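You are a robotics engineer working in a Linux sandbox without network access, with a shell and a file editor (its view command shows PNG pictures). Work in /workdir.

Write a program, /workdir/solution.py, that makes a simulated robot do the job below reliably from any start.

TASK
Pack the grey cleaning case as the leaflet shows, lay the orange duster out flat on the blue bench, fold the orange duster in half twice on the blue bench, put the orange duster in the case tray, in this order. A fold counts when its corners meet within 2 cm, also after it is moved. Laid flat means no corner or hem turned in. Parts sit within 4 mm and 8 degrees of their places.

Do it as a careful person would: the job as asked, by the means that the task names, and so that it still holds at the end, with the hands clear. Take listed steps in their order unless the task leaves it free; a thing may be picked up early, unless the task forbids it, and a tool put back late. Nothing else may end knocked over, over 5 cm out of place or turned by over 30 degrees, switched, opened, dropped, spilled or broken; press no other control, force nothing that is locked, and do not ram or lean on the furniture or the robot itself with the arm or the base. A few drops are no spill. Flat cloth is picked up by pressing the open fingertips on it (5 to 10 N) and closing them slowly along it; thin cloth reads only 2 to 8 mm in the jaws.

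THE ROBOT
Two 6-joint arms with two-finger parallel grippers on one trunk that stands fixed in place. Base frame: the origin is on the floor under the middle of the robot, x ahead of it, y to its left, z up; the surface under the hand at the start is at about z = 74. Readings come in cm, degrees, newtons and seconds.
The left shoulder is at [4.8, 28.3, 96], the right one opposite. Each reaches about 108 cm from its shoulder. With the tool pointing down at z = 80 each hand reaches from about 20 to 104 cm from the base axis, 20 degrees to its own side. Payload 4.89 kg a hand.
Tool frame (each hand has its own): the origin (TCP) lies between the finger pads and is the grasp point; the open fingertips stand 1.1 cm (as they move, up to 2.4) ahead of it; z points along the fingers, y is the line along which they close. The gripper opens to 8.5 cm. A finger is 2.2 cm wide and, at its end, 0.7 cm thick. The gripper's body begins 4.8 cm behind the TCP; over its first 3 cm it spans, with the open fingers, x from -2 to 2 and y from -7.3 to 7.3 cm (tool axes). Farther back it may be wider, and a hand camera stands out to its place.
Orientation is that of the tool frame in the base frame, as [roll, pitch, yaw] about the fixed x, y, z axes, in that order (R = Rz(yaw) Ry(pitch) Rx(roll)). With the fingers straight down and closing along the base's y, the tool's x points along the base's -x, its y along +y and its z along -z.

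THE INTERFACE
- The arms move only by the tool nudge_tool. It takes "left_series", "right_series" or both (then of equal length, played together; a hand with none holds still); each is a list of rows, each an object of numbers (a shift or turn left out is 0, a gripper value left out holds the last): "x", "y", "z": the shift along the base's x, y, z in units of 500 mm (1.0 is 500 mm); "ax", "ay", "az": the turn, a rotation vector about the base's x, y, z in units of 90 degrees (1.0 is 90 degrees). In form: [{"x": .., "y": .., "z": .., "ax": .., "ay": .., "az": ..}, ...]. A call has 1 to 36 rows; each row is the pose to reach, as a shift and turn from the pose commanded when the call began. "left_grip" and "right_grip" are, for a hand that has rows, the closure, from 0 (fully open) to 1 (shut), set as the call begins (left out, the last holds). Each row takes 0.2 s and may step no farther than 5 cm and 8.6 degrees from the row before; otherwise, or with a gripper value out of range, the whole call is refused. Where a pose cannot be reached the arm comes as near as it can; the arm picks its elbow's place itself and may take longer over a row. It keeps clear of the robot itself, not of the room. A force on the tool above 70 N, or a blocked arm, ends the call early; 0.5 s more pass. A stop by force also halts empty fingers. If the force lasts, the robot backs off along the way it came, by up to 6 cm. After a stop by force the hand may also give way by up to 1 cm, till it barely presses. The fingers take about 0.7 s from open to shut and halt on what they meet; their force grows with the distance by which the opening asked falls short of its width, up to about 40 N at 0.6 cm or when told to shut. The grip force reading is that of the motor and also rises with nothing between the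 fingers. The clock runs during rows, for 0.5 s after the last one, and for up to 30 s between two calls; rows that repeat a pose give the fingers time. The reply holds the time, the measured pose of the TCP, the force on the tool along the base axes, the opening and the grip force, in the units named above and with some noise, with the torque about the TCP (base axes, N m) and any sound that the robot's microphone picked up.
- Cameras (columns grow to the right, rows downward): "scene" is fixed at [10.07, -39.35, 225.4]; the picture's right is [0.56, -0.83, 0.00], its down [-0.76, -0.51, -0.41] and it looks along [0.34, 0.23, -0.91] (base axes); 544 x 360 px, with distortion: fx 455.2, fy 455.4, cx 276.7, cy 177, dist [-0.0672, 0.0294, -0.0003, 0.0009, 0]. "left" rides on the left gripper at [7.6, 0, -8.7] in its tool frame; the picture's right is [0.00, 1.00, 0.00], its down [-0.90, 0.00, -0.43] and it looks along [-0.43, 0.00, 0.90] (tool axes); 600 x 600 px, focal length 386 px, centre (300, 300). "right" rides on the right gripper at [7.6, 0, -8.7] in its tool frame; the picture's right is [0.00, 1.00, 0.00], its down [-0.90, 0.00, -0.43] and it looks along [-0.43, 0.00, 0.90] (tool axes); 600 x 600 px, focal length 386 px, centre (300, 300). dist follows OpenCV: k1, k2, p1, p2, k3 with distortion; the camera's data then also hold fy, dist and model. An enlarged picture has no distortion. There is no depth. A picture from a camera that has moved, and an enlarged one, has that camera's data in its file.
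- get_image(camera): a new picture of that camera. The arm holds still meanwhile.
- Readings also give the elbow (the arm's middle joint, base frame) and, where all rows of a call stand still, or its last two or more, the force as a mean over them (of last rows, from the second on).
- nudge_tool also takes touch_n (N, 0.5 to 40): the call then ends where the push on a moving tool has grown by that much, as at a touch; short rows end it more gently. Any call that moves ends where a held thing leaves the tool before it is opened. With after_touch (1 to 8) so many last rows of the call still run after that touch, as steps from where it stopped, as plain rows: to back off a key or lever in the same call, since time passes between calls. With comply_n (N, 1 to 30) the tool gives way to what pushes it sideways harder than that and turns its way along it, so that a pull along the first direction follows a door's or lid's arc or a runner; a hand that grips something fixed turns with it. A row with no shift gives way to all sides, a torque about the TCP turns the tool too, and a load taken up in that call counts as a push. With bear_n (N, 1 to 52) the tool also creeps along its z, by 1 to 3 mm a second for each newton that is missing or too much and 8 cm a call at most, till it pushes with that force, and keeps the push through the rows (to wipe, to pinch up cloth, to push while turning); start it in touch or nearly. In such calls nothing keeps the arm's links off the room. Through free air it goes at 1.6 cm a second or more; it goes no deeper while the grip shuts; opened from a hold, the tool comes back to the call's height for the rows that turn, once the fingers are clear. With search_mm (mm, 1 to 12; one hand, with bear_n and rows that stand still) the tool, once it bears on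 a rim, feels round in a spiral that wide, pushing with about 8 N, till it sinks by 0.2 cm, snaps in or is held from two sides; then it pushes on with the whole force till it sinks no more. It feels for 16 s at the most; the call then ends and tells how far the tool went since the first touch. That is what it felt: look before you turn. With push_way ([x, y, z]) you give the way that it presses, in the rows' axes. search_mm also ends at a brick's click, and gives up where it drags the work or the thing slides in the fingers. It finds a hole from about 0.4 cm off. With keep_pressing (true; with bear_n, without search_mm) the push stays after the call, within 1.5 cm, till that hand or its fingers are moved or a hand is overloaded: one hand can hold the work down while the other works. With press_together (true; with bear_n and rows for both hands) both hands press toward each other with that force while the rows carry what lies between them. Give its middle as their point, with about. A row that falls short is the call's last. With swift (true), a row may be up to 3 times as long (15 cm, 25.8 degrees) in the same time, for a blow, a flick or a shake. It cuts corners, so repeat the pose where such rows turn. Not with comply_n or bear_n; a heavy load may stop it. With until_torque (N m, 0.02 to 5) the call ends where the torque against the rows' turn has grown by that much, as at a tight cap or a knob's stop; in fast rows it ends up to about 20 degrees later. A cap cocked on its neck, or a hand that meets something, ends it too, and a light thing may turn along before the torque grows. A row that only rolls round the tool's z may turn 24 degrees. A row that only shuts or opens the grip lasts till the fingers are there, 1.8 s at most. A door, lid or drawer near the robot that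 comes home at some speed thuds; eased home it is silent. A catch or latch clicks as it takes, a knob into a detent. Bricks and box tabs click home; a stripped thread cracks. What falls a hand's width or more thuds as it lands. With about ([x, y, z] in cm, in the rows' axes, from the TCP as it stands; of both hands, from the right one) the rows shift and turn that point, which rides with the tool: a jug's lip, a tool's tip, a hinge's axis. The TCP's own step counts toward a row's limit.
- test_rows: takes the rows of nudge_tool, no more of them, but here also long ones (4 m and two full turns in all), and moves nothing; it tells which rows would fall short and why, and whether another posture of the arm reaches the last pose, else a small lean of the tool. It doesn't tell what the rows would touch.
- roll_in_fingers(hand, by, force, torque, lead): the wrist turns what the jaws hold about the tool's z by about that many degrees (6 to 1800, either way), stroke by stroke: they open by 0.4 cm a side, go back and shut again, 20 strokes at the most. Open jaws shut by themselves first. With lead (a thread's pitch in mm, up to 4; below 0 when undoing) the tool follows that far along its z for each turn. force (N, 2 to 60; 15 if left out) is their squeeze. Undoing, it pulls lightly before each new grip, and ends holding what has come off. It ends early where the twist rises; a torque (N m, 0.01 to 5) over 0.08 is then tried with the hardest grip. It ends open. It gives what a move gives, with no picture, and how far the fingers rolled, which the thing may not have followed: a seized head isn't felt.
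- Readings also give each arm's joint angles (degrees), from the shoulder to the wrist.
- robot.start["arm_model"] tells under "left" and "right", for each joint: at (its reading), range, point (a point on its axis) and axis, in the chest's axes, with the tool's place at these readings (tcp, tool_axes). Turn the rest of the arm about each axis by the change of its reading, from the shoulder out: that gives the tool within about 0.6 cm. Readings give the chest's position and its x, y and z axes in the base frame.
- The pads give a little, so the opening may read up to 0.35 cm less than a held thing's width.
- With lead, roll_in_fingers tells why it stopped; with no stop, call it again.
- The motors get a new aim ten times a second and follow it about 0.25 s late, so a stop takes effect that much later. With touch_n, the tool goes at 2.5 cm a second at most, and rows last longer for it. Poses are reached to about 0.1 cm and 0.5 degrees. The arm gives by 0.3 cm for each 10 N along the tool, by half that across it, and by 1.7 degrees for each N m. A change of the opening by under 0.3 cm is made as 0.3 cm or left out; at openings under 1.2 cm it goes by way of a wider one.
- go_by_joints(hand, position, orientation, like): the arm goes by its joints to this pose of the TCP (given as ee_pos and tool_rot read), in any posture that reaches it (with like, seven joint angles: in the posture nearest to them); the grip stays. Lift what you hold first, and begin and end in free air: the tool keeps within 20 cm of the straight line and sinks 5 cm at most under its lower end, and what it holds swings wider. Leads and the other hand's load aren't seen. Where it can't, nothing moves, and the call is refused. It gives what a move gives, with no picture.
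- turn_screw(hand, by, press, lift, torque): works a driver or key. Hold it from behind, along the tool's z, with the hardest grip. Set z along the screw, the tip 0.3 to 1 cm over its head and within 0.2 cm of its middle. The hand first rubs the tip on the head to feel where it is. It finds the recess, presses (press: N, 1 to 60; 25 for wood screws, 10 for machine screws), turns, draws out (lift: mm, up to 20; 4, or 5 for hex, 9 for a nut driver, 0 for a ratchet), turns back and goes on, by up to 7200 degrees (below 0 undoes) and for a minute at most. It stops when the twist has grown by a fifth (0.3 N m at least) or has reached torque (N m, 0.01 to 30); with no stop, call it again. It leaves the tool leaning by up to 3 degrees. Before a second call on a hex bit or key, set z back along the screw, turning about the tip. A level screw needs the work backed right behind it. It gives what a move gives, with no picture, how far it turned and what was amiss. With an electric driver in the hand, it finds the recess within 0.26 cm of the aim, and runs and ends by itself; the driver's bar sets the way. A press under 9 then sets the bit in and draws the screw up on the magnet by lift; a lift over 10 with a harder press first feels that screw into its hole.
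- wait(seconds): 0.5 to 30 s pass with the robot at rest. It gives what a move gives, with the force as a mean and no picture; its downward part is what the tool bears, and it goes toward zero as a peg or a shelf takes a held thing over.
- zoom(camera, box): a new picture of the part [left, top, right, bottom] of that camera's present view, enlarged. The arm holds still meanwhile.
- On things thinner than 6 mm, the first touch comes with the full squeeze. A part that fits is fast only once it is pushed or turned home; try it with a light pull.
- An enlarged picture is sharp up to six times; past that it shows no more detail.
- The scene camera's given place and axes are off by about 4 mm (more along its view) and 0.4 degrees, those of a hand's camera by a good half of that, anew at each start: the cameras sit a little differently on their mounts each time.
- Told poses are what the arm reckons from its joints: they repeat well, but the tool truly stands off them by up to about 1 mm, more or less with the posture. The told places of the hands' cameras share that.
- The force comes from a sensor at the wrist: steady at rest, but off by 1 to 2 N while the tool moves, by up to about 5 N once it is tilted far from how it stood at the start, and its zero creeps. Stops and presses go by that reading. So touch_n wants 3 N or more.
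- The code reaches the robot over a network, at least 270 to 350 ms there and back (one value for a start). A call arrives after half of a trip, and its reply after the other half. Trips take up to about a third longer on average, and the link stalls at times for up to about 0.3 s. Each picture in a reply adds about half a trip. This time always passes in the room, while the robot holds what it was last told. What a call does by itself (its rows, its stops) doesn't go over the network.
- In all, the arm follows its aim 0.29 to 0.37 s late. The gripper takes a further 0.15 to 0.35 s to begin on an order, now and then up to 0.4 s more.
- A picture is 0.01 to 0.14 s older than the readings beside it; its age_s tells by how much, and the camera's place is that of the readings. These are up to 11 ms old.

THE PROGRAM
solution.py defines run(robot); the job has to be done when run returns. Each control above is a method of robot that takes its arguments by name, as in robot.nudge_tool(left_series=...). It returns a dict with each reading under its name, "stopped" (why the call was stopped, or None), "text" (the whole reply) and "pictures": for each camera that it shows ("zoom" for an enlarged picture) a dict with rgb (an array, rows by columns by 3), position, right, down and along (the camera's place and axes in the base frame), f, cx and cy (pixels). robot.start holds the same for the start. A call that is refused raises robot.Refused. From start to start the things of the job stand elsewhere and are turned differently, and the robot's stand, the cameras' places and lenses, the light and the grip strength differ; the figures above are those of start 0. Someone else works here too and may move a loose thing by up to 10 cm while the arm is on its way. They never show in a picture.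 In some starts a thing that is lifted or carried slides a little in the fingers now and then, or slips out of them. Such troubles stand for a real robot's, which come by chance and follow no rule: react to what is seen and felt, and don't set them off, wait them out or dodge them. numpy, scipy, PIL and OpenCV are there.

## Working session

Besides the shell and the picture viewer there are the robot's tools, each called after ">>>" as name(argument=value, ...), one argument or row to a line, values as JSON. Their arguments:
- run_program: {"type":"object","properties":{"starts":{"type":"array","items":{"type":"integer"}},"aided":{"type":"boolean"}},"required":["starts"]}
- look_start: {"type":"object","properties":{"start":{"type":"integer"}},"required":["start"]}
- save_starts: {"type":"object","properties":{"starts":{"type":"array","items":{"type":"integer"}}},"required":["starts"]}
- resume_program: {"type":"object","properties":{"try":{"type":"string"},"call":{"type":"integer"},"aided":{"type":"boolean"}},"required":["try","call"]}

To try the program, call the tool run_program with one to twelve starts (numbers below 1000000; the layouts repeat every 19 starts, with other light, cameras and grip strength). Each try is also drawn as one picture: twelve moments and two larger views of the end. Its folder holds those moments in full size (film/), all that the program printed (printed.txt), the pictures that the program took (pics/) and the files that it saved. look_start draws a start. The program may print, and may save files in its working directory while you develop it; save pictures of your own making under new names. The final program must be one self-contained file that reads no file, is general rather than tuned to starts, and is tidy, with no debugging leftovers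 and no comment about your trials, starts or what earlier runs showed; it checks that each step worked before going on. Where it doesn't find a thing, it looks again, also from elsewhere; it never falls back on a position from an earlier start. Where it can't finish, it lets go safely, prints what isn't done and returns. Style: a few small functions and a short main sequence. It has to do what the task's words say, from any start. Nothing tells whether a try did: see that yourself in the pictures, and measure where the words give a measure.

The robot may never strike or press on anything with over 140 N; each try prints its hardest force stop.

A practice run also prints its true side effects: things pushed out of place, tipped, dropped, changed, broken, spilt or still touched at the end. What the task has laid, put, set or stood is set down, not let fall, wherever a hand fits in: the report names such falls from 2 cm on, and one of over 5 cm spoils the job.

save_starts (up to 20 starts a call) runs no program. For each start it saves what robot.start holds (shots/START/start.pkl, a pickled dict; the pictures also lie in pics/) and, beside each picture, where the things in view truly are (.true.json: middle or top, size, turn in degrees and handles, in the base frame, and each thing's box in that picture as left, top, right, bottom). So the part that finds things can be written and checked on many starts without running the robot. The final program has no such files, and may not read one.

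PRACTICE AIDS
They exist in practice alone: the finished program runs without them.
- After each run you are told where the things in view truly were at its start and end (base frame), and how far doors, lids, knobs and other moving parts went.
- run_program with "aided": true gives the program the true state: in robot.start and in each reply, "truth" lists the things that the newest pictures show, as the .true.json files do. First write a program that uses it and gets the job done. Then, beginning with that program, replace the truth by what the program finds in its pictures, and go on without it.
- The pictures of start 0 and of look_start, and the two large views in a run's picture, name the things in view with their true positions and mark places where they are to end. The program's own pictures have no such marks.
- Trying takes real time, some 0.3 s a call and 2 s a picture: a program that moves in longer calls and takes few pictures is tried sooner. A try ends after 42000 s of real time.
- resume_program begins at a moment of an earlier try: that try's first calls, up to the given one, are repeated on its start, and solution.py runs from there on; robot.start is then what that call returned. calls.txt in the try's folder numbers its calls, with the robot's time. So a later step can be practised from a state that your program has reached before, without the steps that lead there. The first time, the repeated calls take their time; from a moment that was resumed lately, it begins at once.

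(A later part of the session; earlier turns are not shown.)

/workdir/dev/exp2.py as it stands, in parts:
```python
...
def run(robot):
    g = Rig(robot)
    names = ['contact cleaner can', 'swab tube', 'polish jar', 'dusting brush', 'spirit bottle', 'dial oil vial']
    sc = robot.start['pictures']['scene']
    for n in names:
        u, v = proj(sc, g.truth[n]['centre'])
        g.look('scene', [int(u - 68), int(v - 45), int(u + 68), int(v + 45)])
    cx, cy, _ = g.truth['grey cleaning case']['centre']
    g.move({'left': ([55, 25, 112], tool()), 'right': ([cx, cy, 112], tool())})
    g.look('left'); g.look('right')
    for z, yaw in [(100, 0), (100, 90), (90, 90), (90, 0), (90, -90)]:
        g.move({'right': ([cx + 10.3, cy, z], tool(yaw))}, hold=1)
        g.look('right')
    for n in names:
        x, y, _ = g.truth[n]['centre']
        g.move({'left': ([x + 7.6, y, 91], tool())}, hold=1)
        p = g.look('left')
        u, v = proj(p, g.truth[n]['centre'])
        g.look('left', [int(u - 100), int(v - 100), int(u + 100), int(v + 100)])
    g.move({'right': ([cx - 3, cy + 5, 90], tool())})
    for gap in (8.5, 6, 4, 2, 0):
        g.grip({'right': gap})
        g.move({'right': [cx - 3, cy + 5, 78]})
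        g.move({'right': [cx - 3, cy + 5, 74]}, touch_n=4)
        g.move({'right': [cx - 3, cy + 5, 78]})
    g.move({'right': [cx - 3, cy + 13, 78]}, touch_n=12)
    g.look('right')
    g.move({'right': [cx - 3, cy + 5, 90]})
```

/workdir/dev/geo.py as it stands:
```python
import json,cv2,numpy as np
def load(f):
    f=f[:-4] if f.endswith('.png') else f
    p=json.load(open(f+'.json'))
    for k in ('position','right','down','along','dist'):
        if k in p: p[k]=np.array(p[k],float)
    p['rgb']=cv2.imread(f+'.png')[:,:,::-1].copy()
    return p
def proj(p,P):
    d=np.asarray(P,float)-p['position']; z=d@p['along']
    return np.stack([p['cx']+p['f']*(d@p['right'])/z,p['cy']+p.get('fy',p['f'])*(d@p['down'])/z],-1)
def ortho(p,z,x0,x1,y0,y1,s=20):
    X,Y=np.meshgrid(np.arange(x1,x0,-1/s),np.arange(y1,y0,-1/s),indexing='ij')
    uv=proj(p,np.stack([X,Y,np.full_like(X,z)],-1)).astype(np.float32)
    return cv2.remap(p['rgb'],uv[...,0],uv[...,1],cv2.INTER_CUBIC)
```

```bash
cd /workdir/dev && cat > p0_core.py <<'EOF'
"""Pack the cleaning case, lay the duster flat, fold it twice and put it in the case's tray.

Lengths are in cm and angles in degrees, in the robot's base frame. A tool pose is a pair
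(position, Rotation).
"""
from collections import namedtuple
from itertools import combinations, product

import cv2
import numpy as np
from scipy.ndimage import distance_transform_edt, map_coordinates, maximum_filter
from scipy.optimize import least_squares
from scipy.spatial.transform import Rotation

BENCH_Z = 74.0
UP = np.array([0.0, 0.0, 1.0])
HANDS = ("left", "right")
SIDE = {"left": 1, "right": -1}
OTHER = {"left": "right", "right": "left"}
OPEN = 8.5
ROW_TIME = 0.2


class Failed(Exception):
    """A step did not work and cannot be put right."""


# ---------------------------------------------------------------- geometry

def turn(axis, degrees):
    return Rotation.from_euler(axis, degrees, degrees=True)


DOWN = turn("y", 180)


def tool(yaw=0.0, tilt=0.0, roll=0.0):
    """Fingers down, closing across `yaw`; `tilt` points them along yaw, `roll` to its left."""
    return turn("z", yaw) * turn("y", -tilt) * turn("x", roll) * DOWN


def at(point, z):
    return np.array([point[0], point[1], z], float)


def heading(degrees):
    return np.array([np.cos(np.radians(degrees)), np.sin(np.radians(degrees)), 0.0])


def bearing(vector):
    return float(np.degrees(np.arctan2(vector[1], vector[0])))


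def wrap(degrees, period=360):
    return (degrees + period / 2) % period - period / 2


def norm(vectors):
    return np.linalg.norm(vectors, axis=-1)


def unit(vector):
    return vector / max(norm(vector), 1e-9)


def ring(count):
    angles = np.arange(count) * 2 * np.pi / count
    return np.stack([np.cos(angles), np.sin(angles), 0 * angles], axis=1)


def tip_length(gap):
    """How far the fingertips stand ahead of the TCP at this opening."""
    return float(np.interp(gap, [0, 2, 4, 6, OPEN], [2.4, 2.4, 2.25, 1.9, 1.1]))


def climb(score, start, steps, halvings):
    """Pattern search for the maximum of `score`; returns the value and the place."""
    place, steps = np.array(start, float), np.array(steps, float)
    best = score(place)
    for _ in range(halvings):
        for _ in range(12):
            trials = [place + sign * move for move in np.diag(steps) if move.any() for sign in (1, -1)]
            values = [score(trial) for trial in trials]
            if max(values) <= best:
                break
            best, place = max(values), trials[int(np.argmax(values))]
        steps /= 2
    return best, place


def reaches(hand, position, rotation):
    """Whether the pose lies well inside the arm's reach and its wrist's range."""
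    finger, side = rotation.apply(UP), SIDE[hand]
    wrist = position - 24.2 * finger - [6.0, 42.0 * side, 96.0]
    distance = norm(wrist[:2])
    if distance < 30:
        return False
    swing = bearing(wrist) + side * np.degrees(np.arcsin(12.7 / distance))
    across = heading(swing + 90)
    forearm_end = wrist - 10 * unit(np.cross(finger, across))
    stretch = np.hypot(forearm_end @ heading(swing), forearm_end[2])
    twist = bearing(rotation.apply([0, 1, 0])) - 90
    return 22 < stretch < 79.5 and abs(wrap(twist) - swing) < 165 and abs(finger @ across) < 0.94


# ---------------------------------------------------------------- pictures

UNSEEN, BENCH, RED, GREEN, YELLOW, WHITE, BLUE, DARK, BROWN, ORANGE = range(10)


def log_colours(rgb):
    """Warmth (red over blue), greenness and lightness of each pixel, as logarithms."""
    red, green, blue = np.log(cv2.GaussianBlur(rgb.astype(np.float32), (0, 0), 0.9) + 4).transpose(2, 0, 1)
    return red - blue, green - (red + blue) / 2, (red + green + blue) / 3


def bench_tint(rgb):
    """Warmth and greenness of the blue bench as this camera shows it."""
    warm, green, light = log_colours(rgb)
    blue = (warm < -0.15) & (abs(green) < 0.1) & (light > np.median(light))
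    return np.median(warm[blue]), np.median(green[blue])


class View:
    """A hand camera's picture, placed in the base frame and sorted into colours."""

    def __init__(self, picture, tint, mount, hand_hulls):
        self.picture = picture
        self.focal, self.centre = picture["f"], np.array([picture["cx"], picture["cy"]]) - 0.5
        self.grey = cv2.GaussianBlur(picture["rgb"].astype(np.float32).mean(axis=2), (0, 0), 0.8)
        self.remount(mount)
        self.colours = self.sort_colours(tint)
        for hull in hand_hulls:
            self.fill(self.colours, hull, UNSEEN)

    def remount(self, mount):
        """Correct the told camera by a shift and a turn in its own axes."""
        told = np.array([self.picture[name] for name in ("right", "down", "along")])
        self.position = self.picture["position"] + mount[:3] @ told
        self.axes = Rotation.from_rotvec(mount[3:], degrees=True).as_matrix() @ told

    def sort_colours(self, tint):
        warm, green, light = log_colours(self.picture["rgb"])
        warm, green = warm - tint[0], green - tint[1]
        like_bench = (abs(warm) < 0.16) & (abs(green) < 0.06)
        lit = like_bench & (light > 4.2)
        light -= np.median(light[lit]) if lit.mean() > 0.02 else 5.0
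        rules = [
            (like_bench & (light > -0.85), BENCH),
            ((green > 0.09) & (warm < 0.35), GREEN),
            ((green < -0.09) & (warm < 0.05) & (light > -1.2), BLUE),
            ((green < -0.22) & (warm > 0.25), RED),
            ((warm > 0.85) & (green > -0.11) & (warm / 2 - green > 0.48), ORANGE),
            ((warm > 0.55) & (green > 0.0), YELLOW),
            ((warm > 0.5) & (green < -0.07) & (light < -0.3), BROWN),
            (light > -0.25, WHITE),
        ]
        return np.select(*zip(*rules), DARK).astype(np.uint8)

    def pixels(self, points):
        local = (np.asarray(points, float) - self.position) @ self.axes.T
        return self.centre + self.focal * local[..., :2] / np.maximum(local[..., 2:], 0.5)

    def rays(self, pixels):
        flat = (np.asarray(pixels, float) - self.centre) / self.focal
        return np.concatenate([flat, np.ones_like(flat[..., :1])], axis=-1) @ self.axes

    def on_level(self, pixels, z):
        """Where the pixels' rays meet the level plane at height z."""
        rays = self.rays(pixels)
        return self.position + rays * (z - self.position[2]) / np.minimum(rays[..., 2:], -1e-3)

    def sample(self, image, points, order=0):
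        """The image's values at these points of the room; 0 outside the picture."""
        pixels = self.pixels(points)
        return map_coordinates(image, [pixels[..., 1], pixels[..., 0]], order=order)

    def fill(self, image, points, value, origin=(0, 0)):
        """Paint the outline of a convex body into an image."""
        corners = np.clip((self.pixels(points) - origin) * 16, -1e5, 1e5)
        cv2.fillConvexPoly(image, cv2.convexHull(np.round(corners).astype(np.int32)), int(value), shift=4)


# ---------------------------------------------------------------- arms

class Rig:
    """Both arms and their cameras."""

    def __init__(self, robot):
        self.robot, self.state = robot, robot.start
        self.tint = {hand: bench_tint(robot.start["pictures"][hand]["rgb"]) for hand in HANDS}
        self.mount = {hand: np.zeros(6) for hand in HANDS}

    def position(self, hand):
        return np.array(self.state[f"{hand}_ee_pos"])

    def rotation(self, hand):
        return Rotation.from_euler("xyz", self.state[f"{hand}_tool_rot"], degrees=True)

    def pose(self, hand):
        return self.position(hand), self.rotation(hand)

    def gap(self, hand):
        return self.state[f"{hand}_finger_gap"]

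    def play(self, paths, gaps=None, **options):
        """Run through one pose a row for each hand; returns why it was stopped, if it was."""
        options.update({f"{hand}_grip": float(np.clip(1 - gap / OPEN, 0, 1)) for hand, gap in (gaps or {}).items()})
        for first in range(0, max(map(len, paths.values())), 36):
            for hand, path in paths.items():
                position, rotation = self.pose(hand)
                rows = [[*(p - position) / 50, *(r * rotation.inv()).as_rotvec(degrees=True) / 90]
                        for p, r in path[first:first + 36]]
                options[f"{hand}_series"] = [dict(zip(("x", "y", "z", "ax", "ay", "az"), map(float, row)))
                                             for row in rows]
            self.state = self.robot.nudge_tool(**options)
            if self.state["stopped"]:
                break
        return self.state["stopped"]

    def move(self, routes, speed=22.0, settle=0, **options):
        """Take each hand through its list of poses, in step, starting and ending gently."""
        keys = {hand: np.array([[*p, *(r * DOWN.inv()).as_rotvec(degrees=True)] for p, r in [self.pose(hand), *route]])
                for hand, route in routes.items()}
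        legs = np.diff(list(keys.values()), axis=1)
        rows = np.maximum(norm(legs[..., :3]) / speed, norm(legs[..., 3:]) / 39).max(axis=0) / ROW_TIME
        times = []
        for leg, count in enumerate(rows):
            ease_in = [0.4] if leg == 0 and count > 1 else []
            ease_out = [0.6, 0.25] if leg == len(rows) - 1 and count > 1 else []
            steps = np.array(ease_in + [1.0] * max(int(np.ceil(count - sum(ease_in + ease_out))), 1) + ease_out)
            times += list(leg + np.cumsum(steps) / steps.sum())
        times += [len(rows)] * settle
        paths = {}
        for hand, key in keys.items():
            values = np.stack([np.interp(times, range(len(key)), column) for column in key.T], axis=1)
            paths[hand] = [(value[:3], Rotation.from_rotvec(value[3:], degrees=True) * DOWN) for value in values]
        return self.play(paths, **options)

    def go(self, hand, *poses, gap=None, **options):
        return self.move({hand: poses}, gaps=None if gap is None else {hand: gap}, **options)

    def shift(self, hand, offset, **options):
        return self.go(hand, (self.position(hand) + offset, self.rotation(hand)), **options)

    def grip(self, gaps, rows=1, **options):
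        return self.play({hand: [self.pose(hand)] * rows for hand in gaps}, gaps, **options)

    def hulls(self, hand):
        """Convex bodies that cover the gripper, to mask it in pictures."""
        position, rotation = self.pose(hand)
        half, tip = self.gap(hand) / 2, tip_length(self.gap(hand))
        bodies = [product((-3.9, 3.9), (-4.2, 4.2), (-7.5, -5.7))]
        for side in (1, -1):
            bodies.append(product((-1.3, 1.3), (side * (half - 0.2), side * (half + 1.1)), (tip + 0.2, tip - 4)))
            bodies.append([*product((-2.1, 2.1), (side * (half - 0.2), side * (half + 3.2)), (tip - 3.7,)),
                           *product((-2.1, 2.1), (side * 0.5, side * 7.5), (-6.5,))])
        return [position + rotation.apply(list(body)) for body in bodies]

    def look(self, hand, box=None):
        if box is None:
            picture = self.robot.get_image(camera=hand)["pictures"][hand]
        else:
            picture = self.robot.zoom(camera=hand, box=box)["pictures"]["zoom"]
        return View(picture, self.tint[hand], self.mount[hand], self.hulls(hand))

    def look_at(self, hand, points, margin=25):
        """An enlarged picture that holds these points."""
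        position, rotation = self.pose(hand)
        local = rotation.inv().apply(np.reshape(points, (-1, 3)) - position) - [7.6, 0, -8.7]
        local = local @ np.array([[0, 1, 0], [-0.902, 0, -0.431], [-0.431, 0, 0.902]]).T
        pixels = 300 + self.robot.start["pictures"][hand]["f"] * local[:, :2] / local[:, 2:]
        half = float(np.clip(np.ptp(pixels, axis=0).max() / 2 + margin, 60, 300))
        middle = np.clip((pixels.min(axis=0) + pixels.max(axis=0)) / 2, half, 600 - half)
        return self.look(hand, [int(value) for value in (*(middle - half), *(middle + half))])

EOF
cat > p1_see.py <<'EOF'

# ---------------------------------------------------------------- the parts and the case

# sections: (from, to, radius, colours) up from the foot; socket: its place along the row;
# hole: the socket's half widths across and along the row; hold: the fingertips' height on it.
Part = namedtuple("Part", "name sections socket hole hold")
CAN, TUBE, JAR, BRUSH, BOTTLE, VIAL = PARTS = (
    Part("contact cleaner can", ((0, 9.5, 2.25, (RED,)), (9.5, 12.45, 2.05, (RED,))), 9.65, (2.35, 2.35), 9.9),
    Part("swab tube", ((0, 7.6, 1.25, (GREEN,)), (7.6, 8.8, 1.36, (WHITE,))), 5.05, (1.35, 1.35), 6.4),
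    Part("polish jar", ((0, 4.2, 2.0, (YELLOW,)), (4.2, 5.5, 2.08, (DARK,))), 0.7, (2.1, 2.1), 3.7),
    Part("dusting brush", ((0, 8.5, 0.65, (DARK,)), (8.5, 10.05, 0.6, (WHITE, DARK)), (10.05, 12.2, 0.5, (YELLOW,))),
         -3.3, (0.7, 0.9), 7.4),
    Part("spirit bottle", ((0, 5.7, 1.7, (WHITE,)), (5.7, 8.2, 0.9, (BLUE,))), -6.9, (1.8, 1.8), 3.9),
    Part("dial oil vial", ((0, 5.1, 0.85, (BROWN, DARK)), (5.1, 7.8, 0.63, (DARK,))), -10.55, (0.94, 0.94), 5.4),
)
CASE_SIZE = np.array([28.0, 25.0])
CASE_TOP, SOCKET_FLOOR, TRAY_FLOOR = BENCH_Z + 3.6, BENCH_Z + 0.3, BENCH_Z + 0.4
SOCKET_ROW, TRAY_MIDDLE = 10.3, -3.6

# Where a part is: the middle of its foot and the direction to its cap.
Place = namedtuple("Place", "foot axis")


def length(part):
    return part.sections[-1][1]


def radius(part):
    return 0.8 if part is BRUSH else max(section[2] for section in part.sections)


def stands(place):
    return place.axis[2] > 0.5


def middle(part, place):
    return place.foot + place.axis * length(part) / 2


def solids(part, place):
    """The rim points of each of the part's sections."""
    rim = ring(24) if stands(place) else ring(24)[:, :2] @ np.array([np.cross(UP, place.axis), UP])
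    return [np.concatenate([place.foot + level * place.axis + size * rim for level in (low, high)])
            for low, high, size, _ in part.sections]


def likeness(view, part, place):
    """How well the picture shows the part there (up to 1.5), and how much of it is in view."""
    bodies = solids(part, place)
    outline = view.pixels(np.concatenate(bodies))
    halo = max(int(0.3 * view.focal / norm(view.position - place.foot)), 2)
    low = np.maximum(outline.min(axis=0) - halo - 1, 0).astype(int)
    high = np.minimum(outline.max(axis=0) + halo + 2, view.colours.shape[::-1]).astype(int)
    if (high - low < 3).any():
        return 0.0, 0.0
    seen = view.colours[low[1]:high[1], low[0]:high[0]]
    drawn = np.zeros_like(seen)
    level = (view.position - place.foot) @ place.axis
    for index in np.argsort([-abs(level - (section[0] + section[1]) / 2) for section in part.sections]):
        view.fill(drawn, bodies[index], index + 2, low)
    drawn[(cv2.dilate(drawn, np.ones((2 * halo + 1,) * 2, np.uint8)) > 0) & (drawn == 0)] = 1
    counts = np.bincount((drawn * 10 + seen).ravel(), minlength=50).reshape(5, 10)[1:len(bodies) + 2]
    counts[:, UNSEEN] = 0
    areas = counts.sum(axis=1) + 1e-6
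    right = np.array([row[list(section[3])].sum() - row[BENCH] for row, section in zip(counts[1:], part.sections)])
    weights = np.sqrt(areas[1:])
    score = (right / areas[1:]) @ weights / weights.sum() + 0.5 * counts[0, BENCH] / areas[0]
    return score, min(areas[1:].sum() / cv2.contourArea(cv2.convexHull(outline.astype(np.float32))), 1.0)


def fit_part(views, part, place, halvings):
    """Move a guessed place until it fits the pictures best; returns the score and the place."""
    centre = middle(part, place)

    def placed(values):
        axis = UP if stands(place) else heading(values[2])
        return Place(at(values, centre[2]) - axis * length(part) / 2, axis)

    def score(values):
        scores, shares = np.transpose([likeness(view, part, placed(values)) for view in views])
        return scores @ shares / max(shares.sum(), 0.7)

    steps = [0.6, 0.6, 0 if stands(place) else 8]
    best, values = climb(score, [*centre[:2], bearing(place.axis)], steps, halvings)
    return best, placed(values)


def guesses(view, part, ground):
    """Standing and lying places for the part, from patches of its colours."""
    for low, high, size, colours in part.sections:
        blur = 0.6 * size * view.focal / (view.position[2] - BENCH_Z)
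        patch = cv2.GaussianBlur((view.colours == colours[0]).astype(np.float32), (0, 0), blur)
        peaks = (patch > 0.35) & (patch == maximum_filter(patch, int(5 * blur)))
        for pixel in cv2.connectedComponentsWithStats(peaks.astype(np.uint8))[3][1:]:
            spot = view.on_level(pixel, BENCH_Z + radius(part))
            floor = ground(spot, colours[0])
            if floor is None:
                continue
            for level in ((low + high) / 2, high):
                yield Place(at(view.on_level(pixel, floor + level), floor), UP)
            for axis in ring(12):
                yield Place(at(spot, floor + radius(part)) - axis * (low + high) / 2, axis)


def find_part(views, part, ground, halvings=3):
    """The part's place in these pictures, or None; `ground` tells the height it may rest at."""
    def rough(place):
        scores, shares = np.transpose([likeness(view, part, place) for view in views])
        return scores @ shares / max(shares.sum(), 0.7)

    ranked = sorted((place for view in views for place in guesses(view, part, ground)), key=rough, reverse=True)
    tried = [place for place in ranked if stands(place)][:3] + [place for place in ranked if not stands(place)][:3]
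    fits = [fit_part(views, part, place, halvings) for place in tried]
    score, place = max(fits, key=lambda fit: fit[0] + 0.08 * stands(fit[1]), default=(0, None))
    return (score, place)


def in_case(case, points):
    """Base-frame places of points given from the case's middle; case is (x, y, yaw)."""
    return turn("z", case[2]).apply(points) + at(case, 0)


def socket(case, part):
    return in_case(case, [SOCKET_ROW, part.socket, CASE_TOP])


def socket_rims(parts):
    """Points on the sockets' rims, from the case's middle, and their outward directions."""
    points, outward = [], []
    for part in parts:
        if part is BRUSH:
            normals = np.repeat(ring(4), 3, axis=0)
            offsets = normals * [*part.hole, 0] + np.cross(UP, normals) * np.tile([-0.35, 0, 0.35], 4)[:, None]
        else:
            normals = ring(40)
            offsets = normals * part.hole[0]
        points.append(offsets + [SOCKET_ROW, part.socket, CASE_TOP])
        outward.append(normals)
    return np.concatenate(points), np.concatenate(outward)


def rim_contrast(view, case, parts, width):
    """How much lighter the case is just outside the sockets' rims than just inside."""
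    points, outward = socket_rims(parts)
    outer, inner = (view.sample(view.grey, in_case(case, points + sign * width * outward), 1) for sign in (1, -1))
    usable = (view.sample(view.colours, in_case(case, points + width * outward)) != UNSEEN) & (inner > 0)
    return float(np.mean(np.clip((outer - inner) / (outer + 5), -0.3, 0.3) * usable))


def rim_edges(view, case, parts):
    """Pixels at which the sockets' rims show, with the rim points they belong to."""
    points, outward = socket_rims(parts)
    steps = np.arange(-0.25, 0.251, 0.01)
    lines = in_case(case, (points[:, None] + steps[:, None] * outward[:, None]).reshape(-1, 3))
    lines = lines.reshape(len(points), -1, 3)
    grey = view.sample(view.grey, lines, 1)
    rise = (grey[:, 10:] - grey[:, :-10]) / (grey[:, 10:] + 5)
    peak = rise.max(axis=1, keepdims=True)
    weights = np.maximum(rise - 0.7 * peak, 0) + 1e-9
    offsets = weights @ steps[5:-5] / weights.sum(axis=1)
    good = (peak[:, 0] > 0.09) & (peak[:, 0] < 0.75) & (abs(offsets) < 0.17)
    good &= (view.sample(view.colours, lines) != UNSEEN).all(axis=1)
    return view.pixels(in_case(case, points + offsets[:, None] * outward))[good], points[good], outward[good]


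def rim_errors(view, edges, case, lift=0.0):
    pixels, points, outward = edges
    seen = view.on_level(pixels, CASE_TOP + lift)
    return np.sum((seen - in_case(case, points)) * turn("z", case[2]).apply(outward), axis=1)


def fit_case(view, guess, parts, span=1.0):
    """The case's place from the rims of these parts' empty sockets, and the rims' contrast."""
    pivot = np.array([SOCKET_ROW, np.mean([part.socket for part in parts]), 0])
    start = in_case(guess, pivot)[:2]

    def placed(values):
        return np.array([*(values[:2] - turn("z", values[2]).apply(pivot)[:2]), values[2]])

    shifts = np.arange(-span, span + 0.01, 0.25)
    grid = [np.array([*start, guess[2]]) + (x, y, 0) for x, y in product(shifts, shifts)]
    values = max(grid, key=lambda trial: rim_contrast(view, placed(trial), parts, 0.2))
    turning = 1.5 if len(parts) > 1 else 0
    for width in (0.2, 0.1):
        _, values = climb(lambda trial: rim_contrast(view, placed(trial), parts, width),
                          values, [width, width, turning], 2)
    for _ in range(2):
        edges = rim_edges(view, placed(values), parts)
        if len(edges[0]) < 8:
            return guess, 0.0
        values = least_squares(lambda trial: np.append(rim_errors(view, edges, placed(trial)),
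                                                       0.03 * (trial[2] - guess[2])),
                               values, loss="soft_l1", f_scale=0.02).x
    return placed(values), rim_contrast(view, placed(values), parts, 0.1)


def calibrate(views, case):
    """The camera's true mounting, from the sockets seen with the hand turned several ways."""
    edges = [rim_edges(view, fit_case(view, case, PARTS)[0], PARTS) for view in views]

    def errors(values):
        for view in views:
            view.remount(values[:6])
        misses = [rim_errors(view, edge, values[6:9], values[9]) - values[10] for view, edge in zip(views, edges)]
        return np.concatenate([*misses, 0.05 * values[:6], [0.5 * values[9]]])

    fit = least_squares(errors, [0] * 6 + [*case, 0, 0], loss="soft_l1", f_scale=0.02)
    return fit.x[:6], fit.x[6:9], fit


class Plan:
    """A grid of cells on a level plane, to lay pictures out as seen from above."""

    def __init__(self, low=(20, -85), high=(110, 80), cell=0.5):
        self.low, self.cell = np.array(low, float), cell
        self.cells = np.stack(np.meshgrid(*(np.arange(a, b, cell) for a, b in zip(low, high)), indexing="ij"), axis=-1)

    def points(self, z):
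        return np.dstack([self.cells, np.full(self.cells.shape[:2], z)])

    def colours(self, views, z):
        return np.array([view.sample(view.colours, self.points(z)) for view in views])

    def value(self, image, points):
        index = (np.asarray(points)[..., :2] - self.low) / self.cell
        return map_coordinates(image, np.moveaxis(np.atleast_2d(index), -1, 0), order=0)


def find_case(view, parts):
    """The case's place from a picture that shows all of it, or None."""
    plan = Plan()
    dark = (plan.colours([view], CASE_TOP - 0.5)[0] == DARK).astype(np.uint8)
    dark = cv2.morphologyEx(cv2.morphologyEx(dark, cv2.MORPH_CLOSE, np.ones((3, 3))), cv2.MORPH_OPEN, np.ones((11, 11)))
    fits = []
    for contour in cv2.findContours(dark, cv2.RETR_EXTERNAL, cv2.CHAIN_APPROX_NONE)[0]:
        centre, size, angle = cv2.minAreaRect(plan.cells[contour[:, 0, 1], contour[:, 0, 0]].astype(np.float32))
        if (abs(np.sort(size)[::-1] - CASE_SIZE) < 3.5).all():
            fits += [fit_case(view, np.array([*centre, wrap(angle + quarter)]), parts, 2.0)
                     for quarter in (0, 90, 180, 270) if abs(wrap(angle + quarter)) < 70]
    case, contrast = max(fits, key=lambda fit: fit[1], default=(None, 0))
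    return case, contrast

EOF
cat > offline.py <<'EOF'
import json,pickle,glob,time,re,sys,os
def build(*names):
    g={}
    for n in names: exec(compile(open('/workdir/dev/'+n).read(),n,'exec'),g)
    return g
globals().update(build(*[n for n in ('p0_core.py','p1_see.py','p2_pack.py','p3_cloth.py') if os.path.exists('/workdir/dev/'+n)]))
from geo import load
PAL=np.array([(0,0,0),(200,160,120),(0,0,255),(0,200,0),(0,230,230),(255,255,255),(255,0,0),(80,80,80),(20,70,140),(0,140,255)],np.uint8)
class Fake:
    def __init__(s,start): s.start=start
def view_of(path,gap=8.5,tint=None,mount=None,cam=None):
    p=load(path)
    d=os.path.dirname(path)
    ax=np.array([p['right'],p['down'],p['along']])
    T=np.array([[0,1,0],[-0.902,0,-0.431],[-0.431,0,0.902]])
    R=Rotation.from_matrix(ax.T@T); pos=p['position']-R.apply([7.6,0,-8.7])
    cam=cam or ('left' if 'left' in os.path.basename(path) else 'right')
    rig=Rig.__new__(Rig); rig.state={'h_ee_pos':pos,'h_tool_rot':R.as_euler('xyz',degrees=True),'h_finger_gap':gap}
    if tint is None: tint=bench_tint(load(d+f'/000_{cam}')['rgb'])
    return View(p,tint,np.zeros(6) if mount is None else mount,rig.hulls('h'))
EOF
cat > /tmp/t1.py <<'EOF'
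import sys; sys.path.insert(0,'/workdir/dev')
from offline import *
ims=[]
for i in range(19):
    vs=[view_of(f'/workdir/shots/{i}/pics/000_{c}') for c in HANDS]
    T={}
    for f in glob.glob(f'/workdir/shots/{i}/pics/*.true.json'):
        for t in json.load(open(f))['things']: T[t['name']]=t
    b=T['blue bench']['top']
    ground=lambda p,c: 74.0 if b[0]-35<p[0]<b[0]+20 and b[1]-15<p[1]<b[1]+62 else None
    out=[];t0=time.time()
    for part in PARTS:
        s,pl=find_part(vs,part,ground)
        tr=Place(at(T[part.name]['centre'],74),UP)
        vis=max(likeness(v,part,tr)[1] for v in vs)
        out.append(f"{part.name.split()[-1]} v{vis:.1f} s{s:.2f} "+(f"e{norm((middle(part,pl)-T[part.name]['centre'])[:2]):.1f}{'' if stands(pl) else 'L'}" if pl else '-'))
    print(i,' | '.join(out),round(time.time()-t0,1))
    if i in (0,4,5,6,8,13,18,11): ims.append(np.vstack([cv2.resize(x,(400,400),interpolation=cv2.INTER_NEAREST) for v in vs[:1] for x in (v.picture['rgb'][:,:,::-1],PAL[v.colours])]))
cv2.imwrite('/workdir/view/a.png',np.vstack([np.hstack(ims[:4]),np.hstack(ims[4:])]))
for run,true in (('004_start11',(63.3,-44)),('004_start3',(58.3,-34))):
    fs=sorted(glob.glob(f'/workdir/runs/{run}/pics/*right.png'))[1:7]
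    vs=[view_of(f) for f in fs]
    t0=time.time();case,c=find_case(vs[0],PARTS); print(case,c,time.time()-t0)
    for v in vs[1:]: print('  ',fit_case(v,case,PARTS))
    m,case,fit=calibrate(vs[1:],case); print(np.round(fit.x,3),np.std(fit.fun),len(fit.fun))
    for v in vs[1:]: print('  ',fit_case(v,case,PARTS), fit_case(v,case,PARTS[5:]))
EOF
python3 /tmp/t1.py
```

```text
0 can v0.0 s0.00 - | tube v0.0 s0.56 e58.5 | jar v0.3 s0.55 e0.1 | brush v1.0 s1.03 e0.7L | bottle v1.0 s1.04 e0.2 | vial v1.0 s0.97 e31.9L 0.7
1 can v0.2 s0.23 e0.5 | tube v0.5 s0.93 e0.6 | jar v0.1 s0.13 e0.5 | brush v1.0 s1.22 e0.5L | bottle v0.7 s0.92 e0.4 | vial v0.0 s1.12 e22.4L 0.7
2 can v0.0 s0.00 - | tube v1.0 s1.45 e0.0 | jar v0.9 s1.31 e0.4 | brush v0.3 s1.30 e0.9L | bottle v1.0 s1.28 e0.2 | vial v0.0 s1.06 e14.1L 0.6
3 can v0.2 s0.34 e0.7 | tube v0.0 s0.61 e40.3 | jar v0.3 s0.58 e0.2 | brush v1.0 s1.20 e0.4L | bottle v0.7 s1.23 e0.0 | vial v0.4 s1.00 e11.6L 0.7
4 can v0.9 s0.97 e0.3 | tube v1.0 s1.36 e0.2 | jar v1.0 s1.15 e0.1 | brush v1.0 s0.77 e58.5L | bottle v1.0 s1.17 e0.2 | vial v1.0 s1.08 e0.2 0.8
5 can v1.0 s1.20 e0.1 | tube v1.0 s1.40 e0.2 | jar v1.0 s1.28 e0.1 | brush v1.0 s0.73 e18.3L | bottle v1.0 s1.16 e39.1L | vial v1.0 s1.02 e0.3 0.8
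6 can v0.6 s0.92 e1.8 | tube v1.0 s1.27 e0.3 | jar v1.0 s1.20 e0.3 | brush v1.0 s1.23 e0.3L | bottle v1.0 s1.16 e0.3 | vial v1.0 s1.18 e28.5L 0.7
7 can v0.0 s0.00 - | tube v0.8 s1.30 e0.3 | jar v1.0 s1.19 e0.4 | brush v1.0 s1.18 e0.5L | bottle v0.8 s1.06 e37.1L | vial v0.0 s1.10 e32.1 0.6
8 can v1.0 s1.15 e0.5 | tube v1.0 s1.29 e0.1 | jar v1.0 s1.20 e0.5 | brush v1.0 s0.76 e58.1L | bottle v1.0 s1.22 e0.4 | vial v1.0 s1.05 e45.1 0.7
9 can v0.7 s1.17 e0.4 | tube v1.0 s1.38 e0.2 | jar v1.0 s0.90 e0.2 | brush v1.0 s1.16 e0.2L | bottle v1.0 s0.95 e0.1 | vial v0.0 s1.04 e58.6L 0.8
10 can v1.0 s1.13 e0.2 | tube v1.0 s1.36 e0.4 | jar v1.0 s1.15 e0.5 | brush v1.0 s0.76 e56.5L | bottle v0.5 s1.06 e66.5L | vial v1.0 s0.92 e0.2 0.9
11 can v1.0 s1.27 e0.2 | tube v1.0 s1.35 e0.4 | jar v1.0 s1.31 e0.5 | brush v1.0 s1.21 e0.3L | bottle v1.0 s1.29 e0.1 | vial v1.0 s0.99 e16.2 0.7
12 can v1.0 s0.99 e0.2 | tube v1.0 s1.30 e0.3 | jar v1.0 s1.10 e0.2 | brush v1.0 s0.70 e19.3 | bottle v1.0 s1.24 e0.2 | vial v0.9 s1.16 e37.9 0.7
13 can v1.0 s1.08 e0.4 | tube v1.0 s1.32 e0.4 | jar v0.0 s0.07 e7.7L | brush v1.0 s1.07 e0.3L | bottle v1.0 s0.87 e0.1 | vial v1.0 s1.01 e6.6L 0.7
14 can v1.0 s1.29 e0.1 | tube v1.0 s1.39 e0.3 | jar v1.0 s1.16 e0.2 | brush v0.7 s1.01 e0.6L | bottle v1.0 s1.27 e0.1 | vial v1.0 s0.98 e19.7L 0.7
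15 can v1.0 s1.19 e0.1 | tube v1.0 s1.23 e0.7 | jar v1.0 s1.18 e0.2 | brush v1.0 s1.24 e0.5L | bottle v1.0 s1.26 e0.2 | vial v1.0 s1.07 e26.4 0.7
16 can v0.2 s0.36 e3.7 | tube v0.1 s0.51 e54.9 | jar v1.0 s1.08 e0.1 | brush v0.0 s0.70 e28.9 | bottle v1.0 s0.99 e0.2 | vial v0.3 s1.02 e38.5 0.7
17 can v1.0 s1.20 e0.1 | tube v0.2 s0.68 e49.1L | jar v0.0 s0.11 e16.0L | brush v0.8 s0.70 e1.5 | bottle v0.3 s1.07 e42.8L | vial v0.2 s0.82 e23.3 0.7
18 can v0.6 s0.89 e0.3 | tube v1.0 s1.35 e0.4 | jar v0.5 s0.72 e0.3 | brush v1.0 s1.10 e0.4L | bottle v1.0 s1.12 e0.3 | vial v0.0 s1.02 e27.5 0.8
[ 63.63961608 -44.18600426  -0.37513388] 0.27969890832901 0.09076499938964844
   (array([ 63.56286438, -44.11850734,  -0.39709969]), 0.2901221811771393)
   (array([ 63.46143288, -43.84354766,  -0.46499064]), 0.2806304693222046)
   (array([ 63.45833659, -43.85474574,  -0.48034284]), 0.2897718846797943)
   (array([ 63.52546244, -44.11724072,  -0.41763005]), 0.29721689224243164)
   (array([ 63.30364566, -44.19227402,  -0.44017821]), 0.29763171076774597)
[ 6.9000e-02 -8.2000e-02  1.8000e-02 -1.7600e-01 -1.5000e-02 -7.5000e-02
  6.3377e+01 -4.4019e+01 -5.0700e-01  0.0000e+00 -5.3000e-02] 0.028454278113256036 1058
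   (array([ 63.380873  , -44.01330667,  -0.49766853]), 0.2908278703689575) (array([ 63.39186626, -44.02937019,  -0.50697996]), 0.30000001192092896)
   (array([ 63.37510884, -44.01140226,  -0.53518805]), 0.28123220801353455) (array([ 63.36598043, -44.0396323 ,  -0.50692757]), 0.30000001192092896)
   (array([ 63.37619432, -44.00682052,  -0.51875237]), 0.2912408113479614) (array([ 63.38201177, -44.02465071,  -0.50701025]), 0.30000001192092896)
   (array([ 63.36370357, -44.01605504,  -0.50185953]), 0.29847437143325806) (array([ 63.37343483, -44.05453003,  -0.50707983]), 0.30000001192092896)
   (array([ 63.37957274, -44.01608978,  -0.51378433]), 0.2998325228691101) (array([ 63.38079744, -44.08620308,  -0.50701043]), 0.30000001192092896)
[ 5.82279183e+01 -3.42036501e+01 -4.09477771e-02] 0.27269214391708374 0.09075808525085449
   (array([ 58.27341198, -34.11165603,  -0.19919943]), 0.2851172983646393)
   (array([ 58.37284088, -34.22997283,  -0.21845511]), 0.2708272337913513)
   (array([ 58.32189246, -34.13912393,  -0.26882281]), 0.28674232959747314)
   (array([ 58.25559429, -34.08069252,  -0.11170984]), 0.29373326897621155)
   (array([ 58.34758417, -34.02155371,  -0.17338857]), 0.29819613695144653)
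[-1.5460e+00  1.2400e-01 -1.9000e-02  2.1900e-01 -4.9440e+00  9.8760e+00
  5.8553e+01 -3.6076e+01  1.0849e+01 -1.5000e-02 -6.2000e-02] 0.03684518915924731 1051
   (array([ 58.56761657, -36.05848045,  10.82574152]), 0.2874242961406708) (array([ 58.57850812, -36.07725202,  10.84940325]), 0.30000001192092896)
   (array([ 58.55912688, -36.09035691,  10.81204396]), 0.27411627769470215) (array([ 58.54779823, -36.09864091,  10.84938407]), 0.30000001192092896)
   (array([ 58.53179104, -36.05135378,  10.76991791]), 0.2900623083114624) (array([ 58.54366064, -36.07119971,  10.84949779]), 0.30000001192092896)
   (array([ 58.53949147, -36.06659036,  10.88091319]), 0.2974221408367157) (array([ 58.56163144, -36.09106296,  10.8494568 ]), 0.30000001192092896)
   (array([ 58.53348293, -36.05768889,  10.85607246]), 0.299691379070282) (array([ 58.54893857, -36.15619312,  10.84951461]), 0.30000001192092896)
```

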